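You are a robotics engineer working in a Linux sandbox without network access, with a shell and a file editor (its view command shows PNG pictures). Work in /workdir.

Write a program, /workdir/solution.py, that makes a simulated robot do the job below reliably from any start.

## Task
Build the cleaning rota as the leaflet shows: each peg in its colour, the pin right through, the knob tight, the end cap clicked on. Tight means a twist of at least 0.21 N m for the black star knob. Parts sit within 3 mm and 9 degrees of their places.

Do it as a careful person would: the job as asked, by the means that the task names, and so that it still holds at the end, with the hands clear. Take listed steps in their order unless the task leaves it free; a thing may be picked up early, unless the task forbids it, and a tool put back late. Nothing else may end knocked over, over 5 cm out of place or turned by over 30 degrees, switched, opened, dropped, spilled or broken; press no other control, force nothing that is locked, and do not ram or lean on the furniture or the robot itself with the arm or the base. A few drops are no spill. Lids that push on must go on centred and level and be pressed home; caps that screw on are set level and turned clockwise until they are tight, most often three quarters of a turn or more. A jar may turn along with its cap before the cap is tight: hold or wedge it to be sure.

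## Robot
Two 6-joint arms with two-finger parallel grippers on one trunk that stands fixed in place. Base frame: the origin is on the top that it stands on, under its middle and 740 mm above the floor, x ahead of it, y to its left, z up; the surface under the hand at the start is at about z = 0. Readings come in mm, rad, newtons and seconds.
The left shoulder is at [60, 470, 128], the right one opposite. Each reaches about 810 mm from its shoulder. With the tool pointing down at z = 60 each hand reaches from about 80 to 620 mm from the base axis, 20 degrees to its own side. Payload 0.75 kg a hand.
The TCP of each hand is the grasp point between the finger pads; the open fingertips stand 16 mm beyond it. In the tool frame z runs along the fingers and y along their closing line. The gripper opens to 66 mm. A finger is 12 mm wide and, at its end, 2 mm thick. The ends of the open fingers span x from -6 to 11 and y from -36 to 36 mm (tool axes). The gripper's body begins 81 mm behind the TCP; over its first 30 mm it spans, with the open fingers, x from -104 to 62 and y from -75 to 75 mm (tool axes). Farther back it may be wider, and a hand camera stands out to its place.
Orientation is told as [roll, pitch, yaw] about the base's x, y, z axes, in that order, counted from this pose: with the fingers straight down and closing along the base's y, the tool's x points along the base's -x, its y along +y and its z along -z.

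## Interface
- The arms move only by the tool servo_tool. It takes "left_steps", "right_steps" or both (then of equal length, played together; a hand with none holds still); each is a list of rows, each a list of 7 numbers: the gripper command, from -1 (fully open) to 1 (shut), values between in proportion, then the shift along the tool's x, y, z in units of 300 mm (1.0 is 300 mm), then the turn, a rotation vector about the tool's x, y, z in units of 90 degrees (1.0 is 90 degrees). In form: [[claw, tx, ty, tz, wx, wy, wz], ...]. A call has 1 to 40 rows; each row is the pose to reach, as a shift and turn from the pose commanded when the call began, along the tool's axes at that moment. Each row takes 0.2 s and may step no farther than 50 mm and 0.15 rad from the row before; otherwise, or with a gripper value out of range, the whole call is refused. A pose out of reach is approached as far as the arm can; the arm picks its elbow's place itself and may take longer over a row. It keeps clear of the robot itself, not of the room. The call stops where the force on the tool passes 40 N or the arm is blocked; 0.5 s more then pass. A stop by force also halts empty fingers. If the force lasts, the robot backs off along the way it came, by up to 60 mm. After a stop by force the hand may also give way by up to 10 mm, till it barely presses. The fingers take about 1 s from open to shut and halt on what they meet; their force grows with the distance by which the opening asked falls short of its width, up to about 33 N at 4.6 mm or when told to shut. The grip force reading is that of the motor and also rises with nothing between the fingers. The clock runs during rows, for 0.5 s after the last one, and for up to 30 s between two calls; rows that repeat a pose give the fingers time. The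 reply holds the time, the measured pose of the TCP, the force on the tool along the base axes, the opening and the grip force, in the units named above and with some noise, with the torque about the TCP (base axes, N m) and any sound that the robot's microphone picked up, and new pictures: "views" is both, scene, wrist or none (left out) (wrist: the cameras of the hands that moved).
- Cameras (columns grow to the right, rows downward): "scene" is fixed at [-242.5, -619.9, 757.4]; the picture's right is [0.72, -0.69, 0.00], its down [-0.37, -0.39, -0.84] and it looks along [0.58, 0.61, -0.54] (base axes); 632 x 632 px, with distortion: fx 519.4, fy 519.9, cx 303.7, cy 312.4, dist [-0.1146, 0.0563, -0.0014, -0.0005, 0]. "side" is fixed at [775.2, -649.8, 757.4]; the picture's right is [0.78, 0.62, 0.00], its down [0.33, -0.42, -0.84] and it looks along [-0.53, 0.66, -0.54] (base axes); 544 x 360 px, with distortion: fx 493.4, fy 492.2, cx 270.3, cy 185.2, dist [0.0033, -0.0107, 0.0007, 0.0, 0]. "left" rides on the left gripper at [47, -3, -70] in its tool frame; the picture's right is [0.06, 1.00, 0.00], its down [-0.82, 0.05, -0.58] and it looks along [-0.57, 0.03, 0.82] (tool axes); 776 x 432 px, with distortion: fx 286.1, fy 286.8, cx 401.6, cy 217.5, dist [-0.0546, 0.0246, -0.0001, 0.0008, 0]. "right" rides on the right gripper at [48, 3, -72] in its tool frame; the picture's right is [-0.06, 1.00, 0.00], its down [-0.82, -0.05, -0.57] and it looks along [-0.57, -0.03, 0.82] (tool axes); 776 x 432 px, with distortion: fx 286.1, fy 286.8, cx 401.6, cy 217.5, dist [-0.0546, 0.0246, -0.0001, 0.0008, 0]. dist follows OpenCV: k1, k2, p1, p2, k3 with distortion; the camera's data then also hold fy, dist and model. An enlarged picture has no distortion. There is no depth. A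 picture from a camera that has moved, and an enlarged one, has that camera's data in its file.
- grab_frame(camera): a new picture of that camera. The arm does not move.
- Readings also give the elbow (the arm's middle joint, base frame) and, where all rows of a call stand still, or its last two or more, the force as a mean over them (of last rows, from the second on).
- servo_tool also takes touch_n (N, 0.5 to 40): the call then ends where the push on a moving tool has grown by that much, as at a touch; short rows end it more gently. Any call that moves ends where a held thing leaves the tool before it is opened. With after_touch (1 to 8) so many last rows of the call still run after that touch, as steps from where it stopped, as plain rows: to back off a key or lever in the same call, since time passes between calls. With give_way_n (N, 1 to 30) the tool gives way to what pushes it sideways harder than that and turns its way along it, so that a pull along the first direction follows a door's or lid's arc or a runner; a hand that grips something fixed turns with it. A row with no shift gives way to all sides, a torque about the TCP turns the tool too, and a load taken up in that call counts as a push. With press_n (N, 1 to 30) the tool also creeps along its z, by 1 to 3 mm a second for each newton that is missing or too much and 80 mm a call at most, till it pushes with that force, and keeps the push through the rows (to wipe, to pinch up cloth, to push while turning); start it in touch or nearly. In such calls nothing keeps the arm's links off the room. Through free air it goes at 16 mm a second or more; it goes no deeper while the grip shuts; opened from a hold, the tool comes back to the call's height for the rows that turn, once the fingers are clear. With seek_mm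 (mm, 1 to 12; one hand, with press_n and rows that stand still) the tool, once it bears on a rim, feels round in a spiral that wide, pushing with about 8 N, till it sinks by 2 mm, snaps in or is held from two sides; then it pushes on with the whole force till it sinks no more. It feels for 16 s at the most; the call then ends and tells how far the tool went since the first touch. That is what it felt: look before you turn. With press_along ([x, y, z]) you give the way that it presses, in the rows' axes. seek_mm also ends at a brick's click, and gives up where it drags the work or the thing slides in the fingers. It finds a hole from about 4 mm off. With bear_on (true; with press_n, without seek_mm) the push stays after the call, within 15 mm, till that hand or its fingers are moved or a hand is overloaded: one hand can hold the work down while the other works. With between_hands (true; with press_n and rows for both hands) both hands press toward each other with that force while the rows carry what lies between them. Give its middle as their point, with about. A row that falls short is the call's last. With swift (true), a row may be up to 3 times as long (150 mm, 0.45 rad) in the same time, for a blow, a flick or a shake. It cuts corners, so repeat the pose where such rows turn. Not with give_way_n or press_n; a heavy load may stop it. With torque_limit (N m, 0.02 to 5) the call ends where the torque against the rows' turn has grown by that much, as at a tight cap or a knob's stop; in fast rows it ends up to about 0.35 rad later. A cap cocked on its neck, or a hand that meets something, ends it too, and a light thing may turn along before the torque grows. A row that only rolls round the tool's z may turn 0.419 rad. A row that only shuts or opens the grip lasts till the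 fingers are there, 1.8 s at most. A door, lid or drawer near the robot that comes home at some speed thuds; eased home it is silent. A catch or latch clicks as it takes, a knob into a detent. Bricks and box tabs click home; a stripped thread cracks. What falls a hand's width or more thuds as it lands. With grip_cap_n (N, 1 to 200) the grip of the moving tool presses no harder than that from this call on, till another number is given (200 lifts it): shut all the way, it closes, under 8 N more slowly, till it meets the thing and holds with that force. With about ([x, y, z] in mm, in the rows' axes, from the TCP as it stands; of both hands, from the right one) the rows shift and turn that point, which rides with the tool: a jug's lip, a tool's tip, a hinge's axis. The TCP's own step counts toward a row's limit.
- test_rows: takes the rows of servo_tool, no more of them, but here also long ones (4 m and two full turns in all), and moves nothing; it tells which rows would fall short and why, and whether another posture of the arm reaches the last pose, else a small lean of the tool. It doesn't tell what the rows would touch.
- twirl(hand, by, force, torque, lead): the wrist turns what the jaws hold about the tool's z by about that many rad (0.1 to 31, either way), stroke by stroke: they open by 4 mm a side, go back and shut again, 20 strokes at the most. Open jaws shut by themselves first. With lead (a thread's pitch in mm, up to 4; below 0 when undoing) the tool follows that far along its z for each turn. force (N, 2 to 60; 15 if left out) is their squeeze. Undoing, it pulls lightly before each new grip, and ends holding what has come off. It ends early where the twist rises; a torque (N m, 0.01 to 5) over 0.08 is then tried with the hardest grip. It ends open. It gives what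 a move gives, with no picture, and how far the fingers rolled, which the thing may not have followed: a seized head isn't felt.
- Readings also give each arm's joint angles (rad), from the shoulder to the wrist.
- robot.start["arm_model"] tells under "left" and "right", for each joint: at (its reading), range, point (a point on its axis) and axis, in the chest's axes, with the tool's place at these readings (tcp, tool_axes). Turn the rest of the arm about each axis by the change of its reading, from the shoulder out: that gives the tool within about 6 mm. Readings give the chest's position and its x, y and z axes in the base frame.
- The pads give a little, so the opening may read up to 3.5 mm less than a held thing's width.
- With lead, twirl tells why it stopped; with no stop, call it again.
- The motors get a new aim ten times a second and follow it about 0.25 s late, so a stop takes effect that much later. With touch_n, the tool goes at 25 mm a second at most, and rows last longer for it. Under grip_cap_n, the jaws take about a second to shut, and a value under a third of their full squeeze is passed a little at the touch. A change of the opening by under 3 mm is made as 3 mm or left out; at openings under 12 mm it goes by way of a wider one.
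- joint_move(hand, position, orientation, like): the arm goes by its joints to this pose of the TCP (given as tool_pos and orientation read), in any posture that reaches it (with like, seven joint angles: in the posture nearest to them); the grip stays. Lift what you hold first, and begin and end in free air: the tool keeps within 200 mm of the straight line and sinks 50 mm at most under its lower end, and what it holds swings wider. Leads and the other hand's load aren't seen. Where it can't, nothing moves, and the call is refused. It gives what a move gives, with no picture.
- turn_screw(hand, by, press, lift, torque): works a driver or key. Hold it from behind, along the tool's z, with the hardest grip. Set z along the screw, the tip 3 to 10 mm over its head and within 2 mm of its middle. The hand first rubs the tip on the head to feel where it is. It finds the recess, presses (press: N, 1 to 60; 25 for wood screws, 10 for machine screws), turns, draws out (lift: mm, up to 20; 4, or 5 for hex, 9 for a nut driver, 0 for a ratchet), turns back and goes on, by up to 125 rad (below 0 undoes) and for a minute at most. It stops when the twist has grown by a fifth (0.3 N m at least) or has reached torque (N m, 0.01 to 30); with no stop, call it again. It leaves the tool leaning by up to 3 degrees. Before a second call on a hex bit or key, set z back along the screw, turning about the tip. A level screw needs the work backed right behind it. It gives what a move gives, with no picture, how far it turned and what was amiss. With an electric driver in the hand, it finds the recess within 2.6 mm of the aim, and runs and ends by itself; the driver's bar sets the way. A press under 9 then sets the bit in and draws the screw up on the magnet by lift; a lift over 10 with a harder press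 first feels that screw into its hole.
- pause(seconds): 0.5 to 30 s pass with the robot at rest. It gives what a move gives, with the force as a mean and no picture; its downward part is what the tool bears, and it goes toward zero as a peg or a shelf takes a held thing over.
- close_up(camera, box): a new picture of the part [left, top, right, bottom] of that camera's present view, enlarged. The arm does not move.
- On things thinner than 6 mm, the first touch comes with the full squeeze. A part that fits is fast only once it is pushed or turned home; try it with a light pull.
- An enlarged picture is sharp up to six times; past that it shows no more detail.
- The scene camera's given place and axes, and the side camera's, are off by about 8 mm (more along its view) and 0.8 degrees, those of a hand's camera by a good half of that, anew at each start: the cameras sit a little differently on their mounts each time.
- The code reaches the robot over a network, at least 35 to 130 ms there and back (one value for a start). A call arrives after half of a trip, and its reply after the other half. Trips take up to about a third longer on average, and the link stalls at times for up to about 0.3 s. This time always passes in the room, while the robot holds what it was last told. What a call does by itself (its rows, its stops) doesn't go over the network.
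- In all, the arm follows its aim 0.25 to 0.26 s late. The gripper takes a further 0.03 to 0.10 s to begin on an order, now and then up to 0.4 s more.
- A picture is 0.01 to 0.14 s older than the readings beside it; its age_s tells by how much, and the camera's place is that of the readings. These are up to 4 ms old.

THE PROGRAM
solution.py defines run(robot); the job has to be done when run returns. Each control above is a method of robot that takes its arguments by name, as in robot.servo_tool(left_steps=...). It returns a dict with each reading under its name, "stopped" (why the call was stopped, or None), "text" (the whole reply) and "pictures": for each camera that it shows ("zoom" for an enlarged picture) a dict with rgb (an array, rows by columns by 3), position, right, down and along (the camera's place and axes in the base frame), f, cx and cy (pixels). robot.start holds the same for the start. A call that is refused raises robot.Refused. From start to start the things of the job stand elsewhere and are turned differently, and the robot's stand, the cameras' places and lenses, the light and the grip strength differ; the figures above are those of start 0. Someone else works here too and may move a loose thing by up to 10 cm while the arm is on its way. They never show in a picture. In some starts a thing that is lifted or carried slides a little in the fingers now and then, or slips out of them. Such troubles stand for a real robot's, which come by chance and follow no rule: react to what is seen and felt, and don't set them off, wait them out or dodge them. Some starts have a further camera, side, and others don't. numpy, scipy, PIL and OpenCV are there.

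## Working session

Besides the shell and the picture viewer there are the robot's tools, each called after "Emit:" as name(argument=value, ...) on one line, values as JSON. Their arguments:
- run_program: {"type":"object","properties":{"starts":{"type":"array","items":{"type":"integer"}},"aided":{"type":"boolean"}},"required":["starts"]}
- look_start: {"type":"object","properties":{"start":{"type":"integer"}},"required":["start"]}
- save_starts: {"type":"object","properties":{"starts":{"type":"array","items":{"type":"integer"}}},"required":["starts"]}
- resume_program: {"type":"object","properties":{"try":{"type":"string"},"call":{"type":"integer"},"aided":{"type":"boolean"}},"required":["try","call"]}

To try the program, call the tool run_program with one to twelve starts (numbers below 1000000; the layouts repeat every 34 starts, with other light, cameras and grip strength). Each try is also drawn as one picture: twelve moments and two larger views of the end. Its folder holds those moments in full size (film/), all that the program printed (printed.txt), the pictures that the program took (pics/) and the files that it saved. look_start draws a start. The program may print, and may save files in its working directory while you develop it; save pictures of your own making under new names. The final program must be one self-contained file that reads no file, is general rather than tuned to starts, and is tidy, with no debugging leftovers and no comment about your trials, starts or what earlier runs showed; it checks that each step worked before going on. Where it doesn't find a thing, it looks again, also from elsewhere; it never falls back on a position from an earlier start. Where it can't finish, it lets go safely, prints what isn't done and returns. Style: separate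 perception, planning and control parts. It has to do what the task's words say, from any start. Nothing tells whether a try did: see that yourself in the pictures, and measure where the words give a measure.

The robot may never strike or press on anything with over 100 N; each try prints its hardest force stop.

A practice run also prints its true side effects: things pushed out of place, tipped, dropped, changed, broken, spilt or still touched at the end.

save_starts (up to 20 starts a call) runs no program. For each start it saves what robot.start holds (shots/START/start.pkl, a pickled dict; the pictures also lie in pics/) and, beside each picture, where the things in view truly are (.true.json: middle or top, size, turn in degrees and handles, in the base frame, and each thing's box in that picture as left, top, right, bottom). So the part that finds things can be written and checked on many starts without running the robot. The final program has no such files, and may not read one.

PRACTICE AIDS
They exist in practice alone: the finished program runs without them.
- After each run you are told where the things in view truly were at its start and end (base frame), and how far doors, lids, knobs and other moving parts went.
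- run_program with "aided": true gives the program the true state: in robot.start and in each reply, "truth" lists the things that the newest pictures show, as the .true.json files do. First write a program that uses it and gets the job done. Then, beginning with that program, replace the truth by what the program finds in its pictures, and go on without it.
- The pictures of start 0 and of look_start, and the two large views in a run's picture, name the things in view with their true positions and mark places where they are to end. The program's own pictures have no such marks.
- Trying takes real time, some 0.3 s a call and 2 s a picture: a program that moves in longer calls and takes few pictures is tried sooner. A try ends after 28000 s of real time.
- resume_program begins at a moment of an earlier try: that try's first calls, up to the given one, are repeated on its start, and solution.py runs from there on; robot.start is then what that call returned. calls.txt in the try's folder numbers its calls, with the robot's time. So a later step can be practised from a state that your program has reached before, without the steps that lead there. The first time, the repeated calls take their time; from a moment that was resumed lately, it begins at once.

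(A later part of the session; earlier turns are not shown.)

```bash
cd /workdir && wc -l src/*.py dev/*.py | tail -100 && cat dev/build.sh
```

```text
    19 src/00_head.py
   156 src/10_geometry.py
   171 src/20_parts.py
    70 src/25_kit.py
   176 src/30_views.py
    59 src/35_colour.py
   112 src/40_fit.py
    84 src/45_votes.py
   229 src/50_scene.py
   229 src/60_plan.py
   168 src/70_arm.py
   359 src/80_build.py
    66 dev/ba0.py
    26 dev/common.py
    26 dev/cover.py
    29 dev/ev.py
    31 dev/exp1.py
    70 dev/exp2.py
    22 dev/exp3.py
    32 dev/explib.py
    45 dev/fit0.py
    30 dev/fit1.py
    28 dev/fit2.py
    32 dev/fit3.py
     6 dev/fits.py
    30 dev/fr.py
    16 dev/fr2.py
    37 dev/fr3.py
    15 dev/jm.py
    26 dev/lib.py
    24 dev/logwrap.py
    61 dev/meas.py
     1 dev/res.py
     8 dev/resume.py
    17 dev/slides.py
   239 dev/sol_survey.py
     3 dev/special.py
     5 dev/sub.py
    18 dev/t1.py
    15 dev/t10.py
    20 dev/t11.py
     9 dev/t12.py
    13 dev/t13.py
    35 dev/t14.py
    15 dev/t15.py
    26 dev/t16.py
    21 dev/t2.py
    14 dev/t20.py
    12 dev/t21.py
    23 dev/t22.py
    25 dev/t23.py
    13 dev/t24.py
     6 dev/t3.py
    11 dev/t30.py
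    10 dev/t31.py
    14 dev/t4.py
    15 dev/t40.py
    14 dev/t41.py
    14 dev/t42.py
    17 dev/t43.py
    29 dev/t5.py
    23 dev/t50.py
    21 dev/t51.py
    10 dev/t52.py
    11 dev/t53.py
    15 dev/t6.py
    15 dev/t60.py
    27 dev/t61.py
    11 dev/t7.py
    11 dev/t8.py
    17 dev/t9.py
     7 dev/tr.py
    85 dev/trace.py
     7 dev/xa.py
    27 dev/xb.py
    18 dev/xc.py
    41 dev/xlib.py
  3492 total
#!/bin/bash
# usage: build.sh [extra files...]  (no extra: final)
cd /workdir; cat src/*.py "$@" > solution.py; python3 -m py_compile solution.py && wc -l solution.py
```

```bash
cd /workdir && cat src/70_arm.py
```

```text
# ======================================================================================
# Control: one arm
# ======================================================================================

def reachable(angles):
    if not np.isfinite(angles).all():
        raise Setback("the pose is out of reach")
    return np.asarray(angles)


class Arm:
    """Drives one arm. Each joint sags under its load and trails its aim by a band of friction; the arm
    keeps track of where in that band each joint stands (slack) and aims past the goal accordingly."""

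    WIDE = 66.0

    def __init__(self, robot, side):
        self.robot, self.side, self.sounds = robot, side, ""
        self.chain = Chain(robot.start["arm_model"][side], robot.start["chest position"])
        self.note(robot.start)
        picture = robot.start["pictures"][side]
        axes = Rotation.from_matrix(np.c_[picture["right"], picture["down"], picture["along"]])
        camera = pose(picture["position"], axes.as_matrix())
        self.hand = HandModel(self.chain, inverse(self.chain.forward(self.angles)) @ camera)
        self.aim, self.slack, self.asked_opening = self.aim_for(self.angles), np.zeros(6), self.WIDE

    def note(self, reply):
        self.reply = reply  # DEV
        self.opening, self.push = reply[self.side + "_width"], reply[self.side + "_ft_force"][2]
        self.sounds += str(reply.get("heard") or "")
        self.angles = self.chain.read(*(reply[f"{self.side}_{key}"]
                                        for key in ("joint angles", "tool_pos", "orientation")))

    @property
    def tool(self):
        return self.hand.tool(self.angles)

    def band(self, angles):
        by_load = np.array([0, 1.4, 1.3, 0, 1.15, 0]) * abs(self.chain.load(angles))
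        return 1e-3 * (np.array([2.2, 2, 1.85, 2.5, 2.9, 2.3]) + by_load)

    def aim_for(self, angles, slack=0.0):
        """What to aim at so that the joints come to rest at these angles."""
        return angles - 1e-3 * np.array([0, 2.4, 1.8, 3, 6, 0]) * self.chain.load(angles) + slack * self.band(angles)

    def rows(self, aims):
        steps = inverse(self.chain.forward(self.aim)) @ self.chain.forward(np.array(aims))
        claw = np.full(len(aims), 1 - 2 * min(self.asked_opening / self.WIDE, 1))
        return np.c_[claw, steps[:, :3, 3] / 300, vector_of(steps[:, :3, :3]) / (np.pi / 2)].round(7).tolist()

    def send(self, control, aims, **arguments):
        """Gives the robot an order that leads through these aims. Returns whether a torque limit ended it."""
        try:
            reply = control(**arguments)
        except self.robot.Refused as refusal:
            raise Setback(refusal) from refusal
        self.note(reply)
        if stop := reply["stopped"]:
            TRACE("STOP", stop)  # DEV
            self.aim, self.slack = self.aim_for(self.angles), np.zeros(6)
            if "torque_limit" in arguments and "torque" in stop:
                return True
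            raise Setback(stop)
        for aim in aims:
            self.aim, self.slack = aim, np.clip(self.slack + (aim - self.aim) / self.band(aim), -1, 1)
        return False

    def play(self, aims, **options):
        """Sends the arm through these joint aims, one to a row. Returns whether a torque limit ended it."""
        batches = np.split(reachable(aims), range(20, len(aims), 20))
        return any(self.send(self.robot.servo_tool, batch, **{self.side + "_steps": self.rows(batch)}, **options)
                   for batch in batches)

    def glide(self, aim):
        """A short move by the joints, which ends more exactly than a row."""
        tool, like = self.chain.forward(reachable(aim)), np.zeros(7)
        like[Chain.JOINTS] = aim * self.chain.sign
        self.send(self.robot.joint_move, [aim], hand=self.side, position=tool[:3, 3].tolist(), like=like.tolist(),
                  orientation=Rotation.from_matrix(tool[:3, :3] @ TOOL_DOWN).as_euler("xyz").tolist())

    def look(self):
        reply = self.robot.servo_tool(**{self.side + "_steps": self.rows([self.aim])}, views="wrist")
        self.note(reply)
        return View(reply["pictures"][self.side], self.hand, self.angles, self.opening)

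    def close_up(self, view, point):
        """An enlarged view of what the latest view shows round a point."""
        half = view.size // 6
        middle = view.project(point).clip(half, view.size - half).astype(int)
        left, top, right, bottom = box = np.r_[middle - half, middle + half].tolist()
        picture = self.robot.close_up(camera=self.side, box=box)["pictures"]["zoom"]
        enlarged = View(picture, self.hand, self.angles, self.opening)
        enlarged.exposure = enlarged.rgb.mean() / view.rgb[top:bottom, left:right].mean()
        return enlarged

    def set_fingers(self, opening):
        self.asked_opening = opening
        self.play([self.aim] * 2)

    def ease(self):
        """Stops pressing on whatever the hand touches."""
        self.play([self.aim_for(self.angles)] * 2)
        self.slack = np.zeros(6)

    def roll(self, angle, sink=0.0, **options):
        """Turns the last joint, while the tool sinks by so much."""
        aims = self.chain.solve(np.array(self.straight(-sink * UP, FINGER_END, 20)[1:]))
        return self.play(aims + np.outer(np.linspace(0.05, 1, 20), [0, 0, 0, 0, 0, angle]), **options)

    def travel(self, route):
        """Follows straight lines between joint waypoints through free air, easing in and out."""
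        path = [self.angles]
        for goal in reachable(route):
            tools = self.chain.forward(np.linspace(path[-1], goal, 11))
            steps = inverse(tools[:-1]) @ tools[1:]
            count = 10 * max(length(steps[:, :3, 3]).max() / 36, length(vector_of(steps[:, :3, :3])).max() / 0.105)
            path += list(np.linspace(path[-1], goal, int(count) + 2)[1:])
        path = [(2 * path[0] + path[1]) / 3, *path[1:-1], (path[-2] + 3 * path[-1]) / 4, path[-1], path[-1]]
        last, slack, aims = self.angles, self.slack, []
        for angles in path:
            moves = abs(angles - last) > 1e-3
            slack, last = np.where(moves, np.sign(angles - last), slack), np.where(moves, angles, last)
            aims.append(self.aim_for(last, slack))
        self.play(aims)
        self.aim = self.aim_for(self.angles, self.slack)

    def settle(self, first, second):
        """Glides to a pose nearby, which shows how far the joints trail their aim, and then exactly to another."""
        angles, slack = self.angles, self.slack
        self.glide(self.hand.solve(first))
        self.slack = np.where(abs(self.angles - angles) > 1.2e-3, np.sign(self.angles - angles), slack / 2)
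        miss = self.hand.solve(second) - self.angles
        self.glide(self.aim + miss + (np.sign(miss) - self.slack) * self.band(self.angles))

    def straight(self, shift, point, count):
        """Poses to aim at, none of them turned, that move a point of the tool in equal steps."""
        angles, slack, goals = self.angles, self.slack, [self.chain.forward(self.aim)]
        for _ in range(count):
            band, jacobian = self.band(angles), self.chain.jacobian(angles, point)
            per_mm, order = np.linalg.inv(jacobian)[:, :3], np.zeros(3)
            for _ in range(40):
                pull = slack * band + per_mm @ order
                moved = pull - np.clip(pull, -band, band)
                order += 0.7 * (self.hand.as_read(shift) / count - jacobian[:3] @ moved)
            angles, slack = angles + moved, (pull - moved) / band
            goals.append(shifted(goals[-1], order))
        return goals

    def slide(self, shift, point=PAD, step=12.0):
        """Moves a point of the tool along a straight line."""
        start, *goals = self.straight(shift, point, int(length(shift) / step) + 1)
        # The motors ignore a row of about a millimetre, so a small one goes by a detour.
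        order = (goals[-1] - start)[:3, 3]
        detour = [shifted(start, -1.4 * unit(order))] if length(order) < 1.4 else []
        self.play(self.chain.solve(np.array(detour + goals + goals[-1:])))

    def approach(self, point, target, finely=False):
        """Slides a point of the tool slowly to a target. A sideways miss as small as the arm's own
        scatter is corrected only in part. Returns what is left to go."""
        miss, scatter = target - apply(self.tool, point), 0.08 if finely else 0.2
        share = 1 - scatter / (scatter + length(miss[:2]) ** 2)
        if finely:
            self.glide(self.chain.solve(self.straight(miss * [share, share, 1], point, 1)[-1]))
        else:
            self.slide(miss * [share, share, 1], point, 4)
        return target - apply(self.tool, point)
```

```bash
cd /workdir && cat src/80_build.py
```

```text
# ======================================================================================
# Control: the job
# ======================================================================================

class Builder:
    """Works through the leaflet with one arm at a time."""

    def __init__(self, robot):
        self.arms = [Arm(robot, side) for side in STATIONS]
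        self.hands = [arm.hand for arm in self.arms]
        self.scene = Scene(make_parts(), [arm.chain.shoulder for arm in self.arms])
        self.arm, self.held, self.load = self.arms[1], None, None
        self.surveys, self.calibrated = 0, False

    # ---- moving about

    def use(self, hand):
        if hand is not self.arm.hand:
            self.go(PARKED)
            self.arm = self.arms[self.hands.index(hand)]

    def go(self, goal):
        """Takes the arm round the obstacles to a posture, or to a pose of its tool."""
        arm = self.arm
        body = Body(arm.hand, max(arm.opening, arm.asked_opening), self.scene.obstacles(), self.load)
        route = body.route(arm.angles, goal if goal.ndim == 1 else arm.hand.solve(goal))
        if route is None:
            raise Setback("there is no free way")
        arm.travel(route)

    def back_off(self):
        """Lifts the hand out of whatever it is at, and off the post if it is near."""
        arm, board = self.arm, self.scene.board.place
        tip = apply(arm.tool, PAD)
        by_post = board is not None and length((tip - board[:3, 3])[:2]) < 90
        rise = (POST_TOP + 35 if by_post else 55) - tip[2]
        if rise > 0:
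            arm.slide(rise * UP)

    # ---- looking

    def tour(self, postures):
        """Views from those of the postures that the arm can get to."""
        views, self.arm.asked_opening = [], Arm.WIDE
        for posture in postures:
            with contextlib.suppress(Setback):
                self.go(posture)
                views.append(self.arm.look())
        return views

    def survey(self):
        """Looks over the table with both hands, each time from slightly different places."""
        views, swing = [], (0, 3, -3)[self.surveys % 3]
        self.surveys += 1
        for arm in self.arms[::-1]:
            self.use(arm.hand)
            views += self.tour(station(arm.chain, bearing + swing, *rest) for bearing, *rest in STATIONS[arm.side])
            arm.hand.table = table_colour([view for view in views if view.hand is arm.hand])
        TRACE("SURVEY", len(views))  # DEV
        if not self.calibrated:
            calibrate(self.hands, views)
            self.scene.find_board(Votes(views))
            calibrate(self.hands, views, self.scene.board.place)
            self.calibrated = True
        votes = Votes(views)
        self.scene.find_board(votes)
        if any(part.built for part in self.scene.parts):
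            self.inspect()
        self.scene.take_stock(votes)
        TRACE("found", *["%s %.2f" % (p.name[:3], p.score if p.place is not None else -1) for p in self.scene.parts if not p.built])  # DEV

    def over_post(self, height, roll):
        """Chooses the arm nearest to the post, and gives its posture that points down on it."""
        spot = apply(self.scene.board.place, height * UP)
        self.use(min(self.hands, key=lambda hand: length(hand.chain.shoulder - spot)))
        return above(self.arm.hand, spot, roll)

    def inspect(self):
        """Looks at the rota from three sides. Returns the parts that are no longer in their places."""
        views = self.tour([self.over_post(170, roll) for roll in (-2.0, 0, 2.0)])
        if not views or not self.scene.track(self.scene.board, views):
            raise Setback("the board is not where it was")
        return self.scene.review(views)

    def sight(self, thing, view, close_up=None):
        """Makes sure of the place of the board or of a built part."""
        screens = [Thing(self.load.shape, view.tool @ self.load.place)] if self.load else []
        if not self.scene.track(thing, [view], screens=screens, close_up=close_up):
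            raise Setback(f"the {thing.name} is not where it was")

    def check_load(self, view, close_up=None):
        """Measures how the load sits in the fingers. Returns False if it has slid."""
        if not self.grips(self.held):
            raise Setback("it has slipped in the fingers")
        return track_load(self.load, view, close_up)

    # ---- taking and putting down

    def grips(self, part):
        return -4 < self.arm.opening - part.width < 2

    def take(self, part, transfer):
        arm, grip = self.arm, transfer.grip
        arm.asked_opening = transfer.opening
        self.go(shifted(part.place @ grip, 45 * UP))
        least = (0.4 if part.shape is PIN else 0.33) * 0.75 ** part.doubts(part.middle)
        if not self.scene.track(part, [arm.look()], least):
            part.refuted += (part.middle,)
            raise Setback("it is not where it was")
        tool = part.place @ grip
        arm.travel(arm.hand.solve(shifted(tool, np.outer([28, 20], UP))))
        for height in (12, 5, 0.3):
            miss = arm.approach(PAD, apply(tool, PAD) + height * UP)
        if miss[2] < -0.8:
            arm.approach(PAD, apply(tool, PAD))
        arm.set_fingers(0)
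        held = inverse(arm.tool) @ part.place
        TRACE("  shut", arm.opening, apply(held, apply(grip, PAD)) - PAD, miss)  # DEV
        if not self.grips(part):
            arm.set_fingers(transfer.opening)
            raise Setback("the fingers missed it")
        held[1, 3] -= apply(held, apply(grip, PAD))[1]
        self.held, self.load, part.place, part.handled = part, Thing(part.shape, held), None, True
        arm.slide(35 * UP)
        self.check_load(arm.look())

    def carry(self, places, drop, rise):
        """Brings the load above the handiest of some places, and returns that place."""
        place = handiest(self.held, self.load.place, places, self.arm.hand, self.scene.obstacles(), drop, rise)
        if place is None:
            raise Setback("it cannot be set down as it is held")
        self.go(shifted(place, rise * UP) @ inverse(self.load.place))
        return place

    def level(self, place, *heights):
        """Turns the load as it is to be at a place, and comes down through some heights above it."""
        self.arm.travel(self.arm.hand.solve(shifted(place, np.outer(heights, UP)) @ inverse(self.load.place)))

    def release(self, place, rise=45):
        self.arm.set_fingers(self.arm.opening + FINGER_ROOM + 1.5)
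        self.held.place, self.held, self.load = place, None, None
        self.arm.slide(rise * UP, step=20)

    def put_down(self, places):
        part, place = self.held, self.carry(places, 0, 20)
        track_load(self.load, self.arm.look())
        self.level(place, 16, 8)
        for height in (3, -0.3):
            self.arm.approach(self.load.place[:3, 3], place[:3, 3] + height * UP)
        self.release(place)
        if not self.scene.track(part, [self.arm.look()]):
            raise Setback("it did not stay where it was put")

    def free_hand(self):
        """Gets the hand clear, and puts what it still holds on the table."""
        if not self.held and self.arm.asked_opening < self.arm.opening - 3:
            self.arm.set_fingers(self.arm.opening + FINGER_ROOM)
        self.back_off()
        if self.held and self.arm.opening < 2:
            self.held = self.load = None
        if self.held:
            part, obstacles = self.held, self.scene.obstacles()
            places = rests(part, self.hands, obstacles)
            if handiest(part, self.load.place, places, self.arm.hand, obstacles, 0, 20) is None:
                places = rests_as_held(self.load, self.hands, obstacles)
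            self.put_down(places)

    # ---- fitting

    def line_up(self, closely):
        """Measures the load and what it goes into, from the same view. Returns False if the load has slid."""
        part, view = self.held, self.arm.look()
        close_up = self.arm.close_up(view, apply(view.tool, self.load.middle)) if closely else None
        if not self.check_load(view, close_up):
            return False
        for name in dict.fromkeys(("board", *part.guides)):
            self.sight(self.scene.named[name], view, close_up if name == "disc" else None)
        return True

    def steer(self, height, aside=0.0):
        """Brings the load's foot to its lane at some height. Returns what is left to go."""
        part = self.held
        miss = self.arm.approach(self.load.place[:3, 3], self.scene.lane(part, height)[:3, 3] + aside,
                                 finely=part.is_peg or height > part.entry - 2)
        TRACE("  down", height, "%.2f %.2f %.2f" % tuple(miss), self.arm.push)  # DEV
        return miss

    def load_height(self):
        """How far the load is above its built place."""
        return (self.arm.tool @ self.load.place - self.scene.goal(self.held, self.held.host))[2, 3]

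    def poise(self, part, spin, aside):
        """Brings the load to just above where it begins to engage. Returns whether it is centred there."""
        if not self.line_up(closely=False):
            return False
        mouth = self.scene.lane(part, part.entry) @ spin @ inverse(self.load.place)
        self.arm.settle(shifted(mouth, 13 * UP), shifted(mouth, 8.5 * UP))
        self.steer(part.entry + 6)
        if not self.line_up(closely=part.shape is not DISC):
            return False
        misses = (length(self.steer(part.entry + height, aside)[:2]) for height in (4, 2.5, 1.2, 0.5))
        return any(miss < 0.6 for miss in itertools.islice(misses, 2, None))

    def lower(self, part, aside):
        """Lowers the load along its lane. Returns False if it is held up. A peg goes in small
        steps, so as not to rub on its hole, since a jolt of the loose disc throws the others out."""
        step = 2 if part.is_peg else 8
        heights = np.linspace(part.entry - 3.5, part.drop + 1.5, int((part.entry - part.drop - 5) / step) + 2)
        for height in (part.entry - 1.2, *heights, part.drop):
            if self.steer(height, aside)[2] < -2:
                if not part.is_peg:
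                    self.arm.slide(-3 * UP)
                TRACE("  more", self.load_height(), self.arm.push)  # DEV
                if self.load_height() > height + 2:
                    return self.load_height() < part.drop + (9 if part.shape is PIN else 3)
        return True

    def insert(self, part):
        arm, scene = self.arm, self.scene
        spin = inverse(scene.goal(part)) @ self.carry(scene.goal(part), part.drop, part.entry + 15)
        for attempt in range(8):
            aside = rot(2, 2.4 * attempt)[0] * (attempt > 2)
            if self.poise(part, spin, aside) and self.lower(part, aside):
                break
            arm.slide((part.entry + 15 - self.load_height()) * UP)
            self.level(scene.lane(part, part.entry) @ spin, 24, 17)
        else:
            raise Setback("it does not go in")
        self.release(scene.goal(part, part.host), max(45, part.entry - part.drop + 15))
        part.built = True
        if not scene.confirm(part, [arm.look()]) and self.inspect():
            raise Setback("it is not in its place")

    def twist(self, angle, limit):
        """Takes a new grip on the knob and turns it clockwise. Returns whether the twist reached the limit."""
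        arm, knob = self.arm, self.scene.named["knob"]
        if lobes := (arm.angles[5] + ROLL_REACH + 0.15) // LOBE:
            arm.roll(-lobes * LOBE)
        self.sight(self.scene.board, arm.look())
        target = apply(self.scene.goal(knob), -1.5 * UP)
        for _ in range(3):
            if length(arm.approach(FINGER_END, target)[:2]) < 0.6:
                break
        arm.set_fingers(0)
        angle = min(angle, ROLL_REACH - arm.angles[5])
        stopped = self.grips(knob) and arm.roll(angle, THREAD * angle, torque_limit=limit)
        TRACE("  twist", angle, stopped, arm.angles[5] + ROLL_REACH, "%.2f" % arm.reply[arm.side + "_ft_torque"][2], arm.opening, target - apply(arm.tool, FINGER_END), np.array(arm.reply[arm.side + "_ft_force"]), truth("knob"), truth("board"))  # DEV
        arm.ease()
        arm.set_fingers(knob.width + 8)
        return stopped

    def tighten(self, knob):
        """Runs the knob down its thread, pulls it up hard, and tests that it then bears more than the twist asked."""
        posture = self.over_post(POST_TOP + 35, -ROLL_REACH)
        self.arm.asked_opening = knob.width + 8
        self.go(posture)
        for _ in range(14):
            if self.twist(2 * ROLL_REACH, 0.12):
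                self.twist(0.6, TIGHT + 0.11)
                if self.twist(0.5, TIGHT + 0.02):
                    break
        else:
            raise Setback("it does not get tight")
        self.arm.slide(50 * UP)
        knob.place = self.scene.goal(knob)
        if not self.scene.confirm(knob, [self.arm.look()]):
            TRACE("KNOB UNCONFIRMED")  # DEV

    def click(self, cap):
        """Presses the cap home with the shut fingertips."""
        posture = self.over_post(POST_TOP + 45, 0)
        arm = self.arm
        arm.asked_opening = 0
        self.go(posture)
        self.sight(self.scene.board, arm.look())
        for height in (12, 6, 2):
            arm.approach(FINGER_TIP, apply(self.scene.goal(cap), (CAP.height + height) * UP))
        for _ in range(16):
            if "snap" in arm.sounds or arm.push > 33:
                break
            arm.slide(-1.5 * UP, FINGER_TIP)
            TRACE("  press", apply(arm.tool, FINGER_TIP) - apply(self.scene.goal(cap), CAP.height * UP), np.array(arm.reply[arm.side + "_ft_force"]))  # DEV
        clicked = "snap" in arm.sounds or arm.push > 33
        arm.ease()
        arm.slide(25 * UP)
        if not clicked:
            raise Setback("it did not click")

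    # ---- the whole job

    def install(self, part):
        for _ in range(5):
            if part.built:
                break
            if part.place is None:
                raise Setback("it is not to be seen")
            transfer = plan_transfer(part, self.scene.goal(part), self.hands, self.scene.obstacles(part))
            if transfer is None:
                raise Setback("the fingers cannot get at it")
            self.use(transfer.hand)
            TRACE(part.name.upper(), self.arm.side, np.degrees(np.arctan2(transfer.grip[2, 0], -transfer.grip[2, 2])), transfer.cost, "relay" * (transfer.rest is not None), STATE(self))  # DEV
            self.take(part, transfer)
            self.arm.sounds = ""
            if transfer.rest is None:
                self.insert(part)
            else:
                self.put_down(transfer.rest)
        else:
            raise Setback("no grip on it suits its place")
        if part.shape is KNOB:
            self.tighten(part)
        if part.shape is CAP:
            self.click(part)
        part.done = True

    def next_part(self):
        """The first part that is not done. The pegs go in so that the disc stays balanced; a troublesome one waits."""
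        todo = [part for part in self.scene.parts if not part.done]
        if todo and todo[0].is_peg:
            weight = LOCK / 2 + sum(part.goal for part in self.scene.parts if part.is_peg and part.done)
            return min((part for part in todo if part.is_peg),
                       key=lambda part: (part.setbacks > 1, length((weight + part.goal)[:2])))
        return todo[0] if todo else None

    def build(self):
        """After every setback, frees the hand and takes stock of the table anew."""
        for _ in range(ROUNDS):
            part = self.scene.board
            try:
                self.free_hand()
                self.survey()
                while part := self.next_part():
                    self.install(part)
                    upcoming = self.next_part()
                    if (upcoming is None or part.is_peg and not upcoming.is_peg) and self.inspect():
                        raise Setback("not everything has stayed in its place")
                return
            except Setback as setback:
                print(f"{part.name}: {setback}")
                TRACE("SETBACK", part.name, setback)  # DEV
                part.setbacks += 1
                if part.setbacks > GIVE_UP:
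                    return

    def finish(self):
        for step in (self.free_hand, lambda: self.go(PARKED)):
            with contextlib.suppress(Setback):
                step()
        undone = [part.name for part in self.scene.parts if not part.done]
        print("Not done: " + ", ".join(undone) if undone else "The rota is built.")


def run(robot):
    builder = Builder(robot)
    RESUME(builder)  # DEV
    builder.build()
    builder.finish()
```

```bash
cd /workdir && cat src/60_plan.py
```

```text
# ======================================================================================
# Planning
# ======================================================================================

@functools.cache
def gripper_balls():
    """Balls that cover the shut gripper: x, y, z, radius, and the side that they open to."""
    balls = [(-55, 0, -112, 24, 0), (-84, 0, -108, 26, 0), (47, 0, -76, 19, 0), (33, 0, -92, 18, 0)]
    balls += [(x, y, -88, 17, 0) for x in (-21, -4, 12) for y in np.linspace(-66, 66, 9)]
    for piece, spacing in zip(finger_pieces(0), [3, 6, 9, 10, 10, 10] * 2):
        balls += [(*point, (spacing - 3) / 3, np.sign(point[1])) for point in Solid(piece).skin(spacing)]
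    return np.array(balls)


class Body:
    """An arm with its fingers at some opening, and what it holds, among obstacles."""

    def __init__(self, hand, opening, obstacles, load=None):
        self.hand, self.obstacles, balls = hand, obstacles, gripper_balls()
        self.centres = balls[:, :3] + np.outer(balls[:, 4], [0, opening / 2, 0])
        self.radii = balls[:, 3]
        if load is not None:
            skin = apply(load.place, load.shape.skin)
            self.centres, self.radii = np.vstack([self.centres, skin]), np.r_[self.radii, np.zeros(len(skin))]

    def reaches(self, angles):
        chain = self.hand.chain
        return (((angles > chain.low + 0.08) & (angles < chain.high - 0.08)).all(-1)
                & (abs(angles[..., 3]) < 2.0) & (angles[..., 4] > 0.3) & (chain.stretch(angles) < 0.99))

    def gap(self, angles, limit=20.0):
        """For each set of joint angles, the least gap to any obstacle, and the least to the table."""
        chain = self.hand.chain
        elbow, wrist, _, _ = chain.skeleton(angles + self.hand.offset)
        tool = self.hand.tool(angles)
        links = [np.linspace(*ends, 6, axis=1) for ends in (((chain.shoulder + elbow) / 2, elbow), (elbow, wrist),
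                                                            (wrist, tool[:, :3, 3] - 135 * tool[:, :3, 2]))]
        centres = np.hstack([self.centres @ tool[:, :3, :3].transpose(0, 2, 1) + tool[:, None, :3, 3], *links])
        radii = np.r_[self.radii, np.full(18, 40)]
        gaps = [(clearance(self.obstacles, centres[:, some], limit + radii[some].max()) - radii[some]).min(1)
                for some in (radii < 5, radii >= 5)]
        return np.minimum(*gaps), (centres[..., 2] - radii).min(1)

    def strain(self, angles):
        """How awkward each posture is."""
        return (0.1 * (angles[..., 3] / 1.2) ** 2 + 0.1 * (angles[..., 5] / 2.2) ** 4 + 0.03 / angles[..., 4] ** 2
                + 0.3 * ((self.hand.chain.stretch(angles) - 0.9).clip(0) / 0.07) ** 2)

    def rate(self, tools, rise, floor=0.0):
        """The cost of working at each pose and coming to it from above; infinite where that fails."""
        costs, angles = np.full(tools.shape[:-2], np.inf), self.hand.solve(tools)
        raised = self.hand.solve(shifted(tools, rise * UP))
        lean = angle_of(-tools[..., 2, 2])
        slant = angle_of(tools[..., 2, :3] @ unit(self.hand.mount[:3, 3] - PAD))
        able = self.reaches(angles) & self.reaches(raised) & (abs(raised - angles) < 1).all(-1) & (lean < 1.1)
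        lowest = (tools[able][:, 2, :3] @ self.centres.T + tools[able][:, 2, 3:] - self.radii).min(1)
        able[able] = lowest > floor + 0.2
        if able.any():
            gap = self.gap(angles[able], 12.0)[0]
            costs[able] = (self.strain(angles[able]) + 0.5 * lean[able] ** 2 + 2 * (slant[able] - 0.7).clip(0) ** 2
                           + np.where(gap > 0.3, 3 / (1 + gap.clip(0)) ** 1.5, np.inf))
        return costs

    def ladder(self, angles):
        """Postures that lead from this one upward, and then inward to a tucked one."""
        chain, rungs = self.hand.chain, [angles]
        tool = chain.forward(angles)
        inward = unit((chain.shoulder - tool[:3, 3]) * [1, 1, 0]) * (chain.stretch(angles) > 0.6)
        for rise, retreat in ((25, 0), (60, 0), (100, 25), (160, 70)):
            rung = chain.solve(shifted(tool, rise * UP + retreat * inward))
            if self.reaches(rung) and abs(rung - rungs[-1]).max() < 1:
                rungs.append(rung)
        return rungs + [np.r_[angles[0], -0.25, 1.8, 0, 1.6, angles[5]]]

    def route(self, start, goal):
        """The cheapest joint waypoints from one posture to another, or None if all are blocked."""
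        def cost(a, b, pace):
            far = length(np.subtract(*self.hand.chain.forward([a, b])[:, :3, 3])) + 60 * length(b - a)
            gap = np.minimum(*self.gap(np.linspace(a, b, int(far / pace) + 3)[1:], 30.0))
            return far * (1 + 0.03 * ((30 - gap).clip(0) ** 2).mean()) + 1e6 * (gap.min() < pace - 16)

        if not np.isfinite(goal).all():
            return None
        ups, downs = self.ladder(start), self.ladder(goal)
        climbs = [np.cumsum([0] + [cost(a, b, 14) for a, b in zip(rungs, rungs[1:])]) for rungs in (ups, downs)]
        best, route = 1e6, None
        for i, j in sorted(np.ndindex(len(ups), len(downs)), key=sum):
            total = climbs[0][i] + climbs[1][j]
            if total < best and (total := total + cost(ups[i], downs[j], 20)) < best:
                best, route = total, ups[1:i + 1] + downs[j::-1]
        return route


PITCHES = [0] + [sign * angle for angle in (15, 28, 37, 45, 53, 70, 87, 105, 120, 130, 137, 143) for sign in (1, -1)]
FINGER_ROOM = 9.0


@dataclasses.dataclass
class Transfer:
    """One arm takes a part with a grip and brings it to a rest, or else to its place on the board."""
    hand: HandModel
    grip: np.ndarray
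    opening: float
    rest: np.ndarray
    cost: float


def grips_of(part, step, backs):
    """Poses of the tool in the part's frame, and by how much each is drawn back from the full depth.
    Those in a column differ only by the part's symmetry."""
    pitch, back = np.array([(np.radians(angle), back) for angle in PITCHES for back in backs
                            if abs(angle) <= part.pitch]).T
    spots = part.hold + np.outer(5 * (abs(np.cos(pitch)) + abs(np.sin(pitch))), UP)
    turns = rot(2, np.radians(part.yaws or np.arange(0, 360, step)))[:, None] @ TOOL_DOWN @ rot(1, pitch)
    grips = pose(spots - turns @ PAD - back[:, None] * turns[..., 2], turns)
    return (grips.reshape(1, -1, 4, 4), np.tile(back, len(grips))) if part.yaws else (grips, back)


def levelled(part, place):
    """The same place of a round part, spun so that its x axis is level."""
    if part.yaws or abs(place[2, 2]) > 0.98:
        return place
    across = unit(np.cross(UP, place[:3, 2]))
    return pose(place[:3, 3], np.c_[across, np.cross(place[:3, 2], across), place[:3, 2]])


def free_spots(radius, hands, obstacles):
    """Roomy spots on the table: one near each arm, and some that both can reach."""
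    spots = np.mgrid[40:480:15, -200:620:15, 12:13].reshape(3, -1).T.astype(float)
    room = clearance(obstacles, spots, 90.0)
    far = [abs(length((spots - hand.chain.shoulder)[:, :2]) - 380) for hand in hands]
    chosen = []
    for reach in (*far, *[np.max(far, 0)] * 4):
        merit = room - 0.5 * (reach - 120).clip(0) - 1e3 * (room < radius + 5)
        for spot in chosen:
            merit -= 1e3 * (length(spots - spot) < 70)
        if merit.max() > -200:
            chosen.append(spots[merit.argmax()] * [1, 1, 0])
    return chosen


def rests(part, hands, obstacles):
    """Free places on the table where a part can be put down to be taken anew."""
    postures = [posture for tilt, posture in zip(part.tilts, part.postures) if tilt == 0 or 80 < tilt <= part.pitch - 45]
    return [pose(spot, rot(2, yaw)) @ posture
            for spot in free_spots(part.shape.radius, hands, obstacles) for posture in postures
            for yaw in np.radians(np.arange(0, 360, 360 if posture[2, 2] > 0.9 and not part.yaws else 30))]


def rests_as_held(load, hands, obstacles):
    """Places on the table where a load can be let go from a hand that points straight down."""
    posture = pose(rotation=TOOL_DOWN) @ load.place
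    lowest = min(apply(posture, load.shape.corners)[:, 2].min(), -FINGER_END[2] - 1)
    return [pose(spot - lowest * UP) @ posture for spot in free_spots(load.shape.radius, hands, obstacles)]


def cheapest_transfer(part, goal, hands, obstacles, room, step, backs):
    """The first move of the cheapest way to bring a part to its goal, by way of two rests at most."""
    grips, back = grips_of(part, step, backs)
    bodies = [Body(hand, part.width + room, obstacles) for hand in hands]

    def rate(place, rise=45, floor=0.0, every=round(15 / step)):
        return np.array([body.rate(levelled(part, place) @ grips[::every], rise, floor) for body in bodies]) + 0.2 * back

    taking = rate(part.place, floor=min(apply(part.place, part.shape.corners)[:, 2].min(), 1.5), every=1)
    taking += 0.2 * part.setbacks * np.random.default_rng(part.setbacks).random(taking.shape)
    fitting = rate(shifted(goal, part.drop * UP), part.entry - part.drop + 25).min(1)
    if part.is_peg or part.shape is PIN:
        # Seen from straight behind, the head hides how the stem points.
        slant = angle_of(grips[0, :, 2, :3] @ unit(hands[0].mount[:3, 3] - PAD))
        fitting += 0.5 * np.exp(-(slant / 0.22) ** 2)
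    ways = [(fitting, None)]
    if (taking.min(1) + fitting).min() > 1.3:
        places = rests(part, hands, obstacles)
        resting = np.array([rate(place).min(1) for place in places]).reshape(-1, *fitting.shape)
        onward = 1 + (resting + fitting).min((1, 2))
        further = 1 + ((resting[:, None] + resting).min((2, 3)) + onward).min(1, initial=np.inf)
        ways += [(cost + rest, place) for cost, rest, place in zip(resting, np.minimum(onward, further), places)]
    costs = np.array([taking + cost[:, None] for cost, _ in ways])
    way, hand, *grip = np.unravel_index(costs.argmin(), costs.shape)
    return Transfer(hands[hand], inverse(part.place) @ levelled(part, part.place) @ grips[tuple(grip)],
                    part.width + room, ways[way][1], costs.min())


def plan_transfer(part, goal, hands, obstacles):
    """Tries roomy, deep grips first, and tight or shallow ones only for a part that is hard to get at."""
    transfer = cheapest_transfer(part, goal, hands, obstacles, FINGER_ROOM, 15, [0])
    if transfer.cost > 5:
        cramped = cheapest_transfer(part, goal, hands, obstacles, 6.0, 7.5, [0, 1.5, 3])
        transfer = cramped if cramped.cost + 0.5 < transfer.cost else transfer
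    return transfer if np.isfinite(transfer.cost) else None


def handiest(part, held, places, hand, obstacles, drop, rise):
    """Of some places for a held part, and their equals by its symmetry, the one that suits the arm best."""
    spins = pose(rotation=rot(2, np.radians(np.arange(0, 360, 360 if part.yaws else 7.5))))
    places = (np.reshape(places, (-1, 1, 4, 4)) @ spins).reshape(-1, 4, 4)
    body = Body(hand, part.width + FINGER_ROOM, obstacles)
    costs = body.rate(shifted(places, (drop + 2) * UP) @ inverse(held), rise - drop)
    return places[costs.argmin()] if np.isfinite(costs).any() else None


def above(hand, spot, roll):
    """The posture with the tool pointing straight down at a spot, and its last joint at an angle."""
    return np.r_[hand.solve(pose(spot, TOOL_DOWN))[:5], roll]


# Postures from which the hands' cameras cover the table with much overlap: bearing from the shoulder,
# distance, lean outward, lean sideways and roll of the tool (degrees and mm).
STATIONS = {
    "left": [(30, 250, 0, 0, 70), (45, 200, -15, 0, 0), (25, 360, 5, 0, 0), (15, 380, 15, 15, -70),
             (0, 300, -10, -15, 0), (-15, 390, 15, 0, 0), (-20, 240, 0, 0, -80), (-50, 200, -20, 0, 0),
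             (-40, 400, 0, -15, 80), (-45, 500, 25, 0, 0), (-55, 340, -10, 15, 0), (-60, 470, 15, 0, 0),
             (-65, 430, 0, 0, -70), (-85, 300, -15, 0, 0), (-80, 420, 0, 0, 70)],
    "right": [(20, 380, 15, 0, 0), (30, 260, 0, 0, 70), (45, 220, -15, 0, 0), (42, 480, 25, 0, 0),
              (45, 400, 0, 15, -70), (55, 360, -10, -15, 0), (65, 430, 0, 0, 70), (80, 300, -15, 0, 0),
              (81, 400, 0, 0, -70)]}
PARKED = np.array([0, -0.3, 1.75, 0, 1.7, 0])
ROLL_REACH = 3.5 * LOBE
GIVE_UP = 5
ROUNDS = 16
ROUNDS = 4  # DEV


def station(chain, bearing, distance, *turns):
    bearing, lean, sideways, roll = np.radians([bearing, *turns])
    return chain.solve(pose(chain.shoulder * [1, 1, 0] + rot(2, bearing) @ [distance, 0, 255],
                            rot(2, bearing) @ rot(1, -lean) @ rot(0, sideways) @ rot(2, roll) @ TOOL_DOWN))
```

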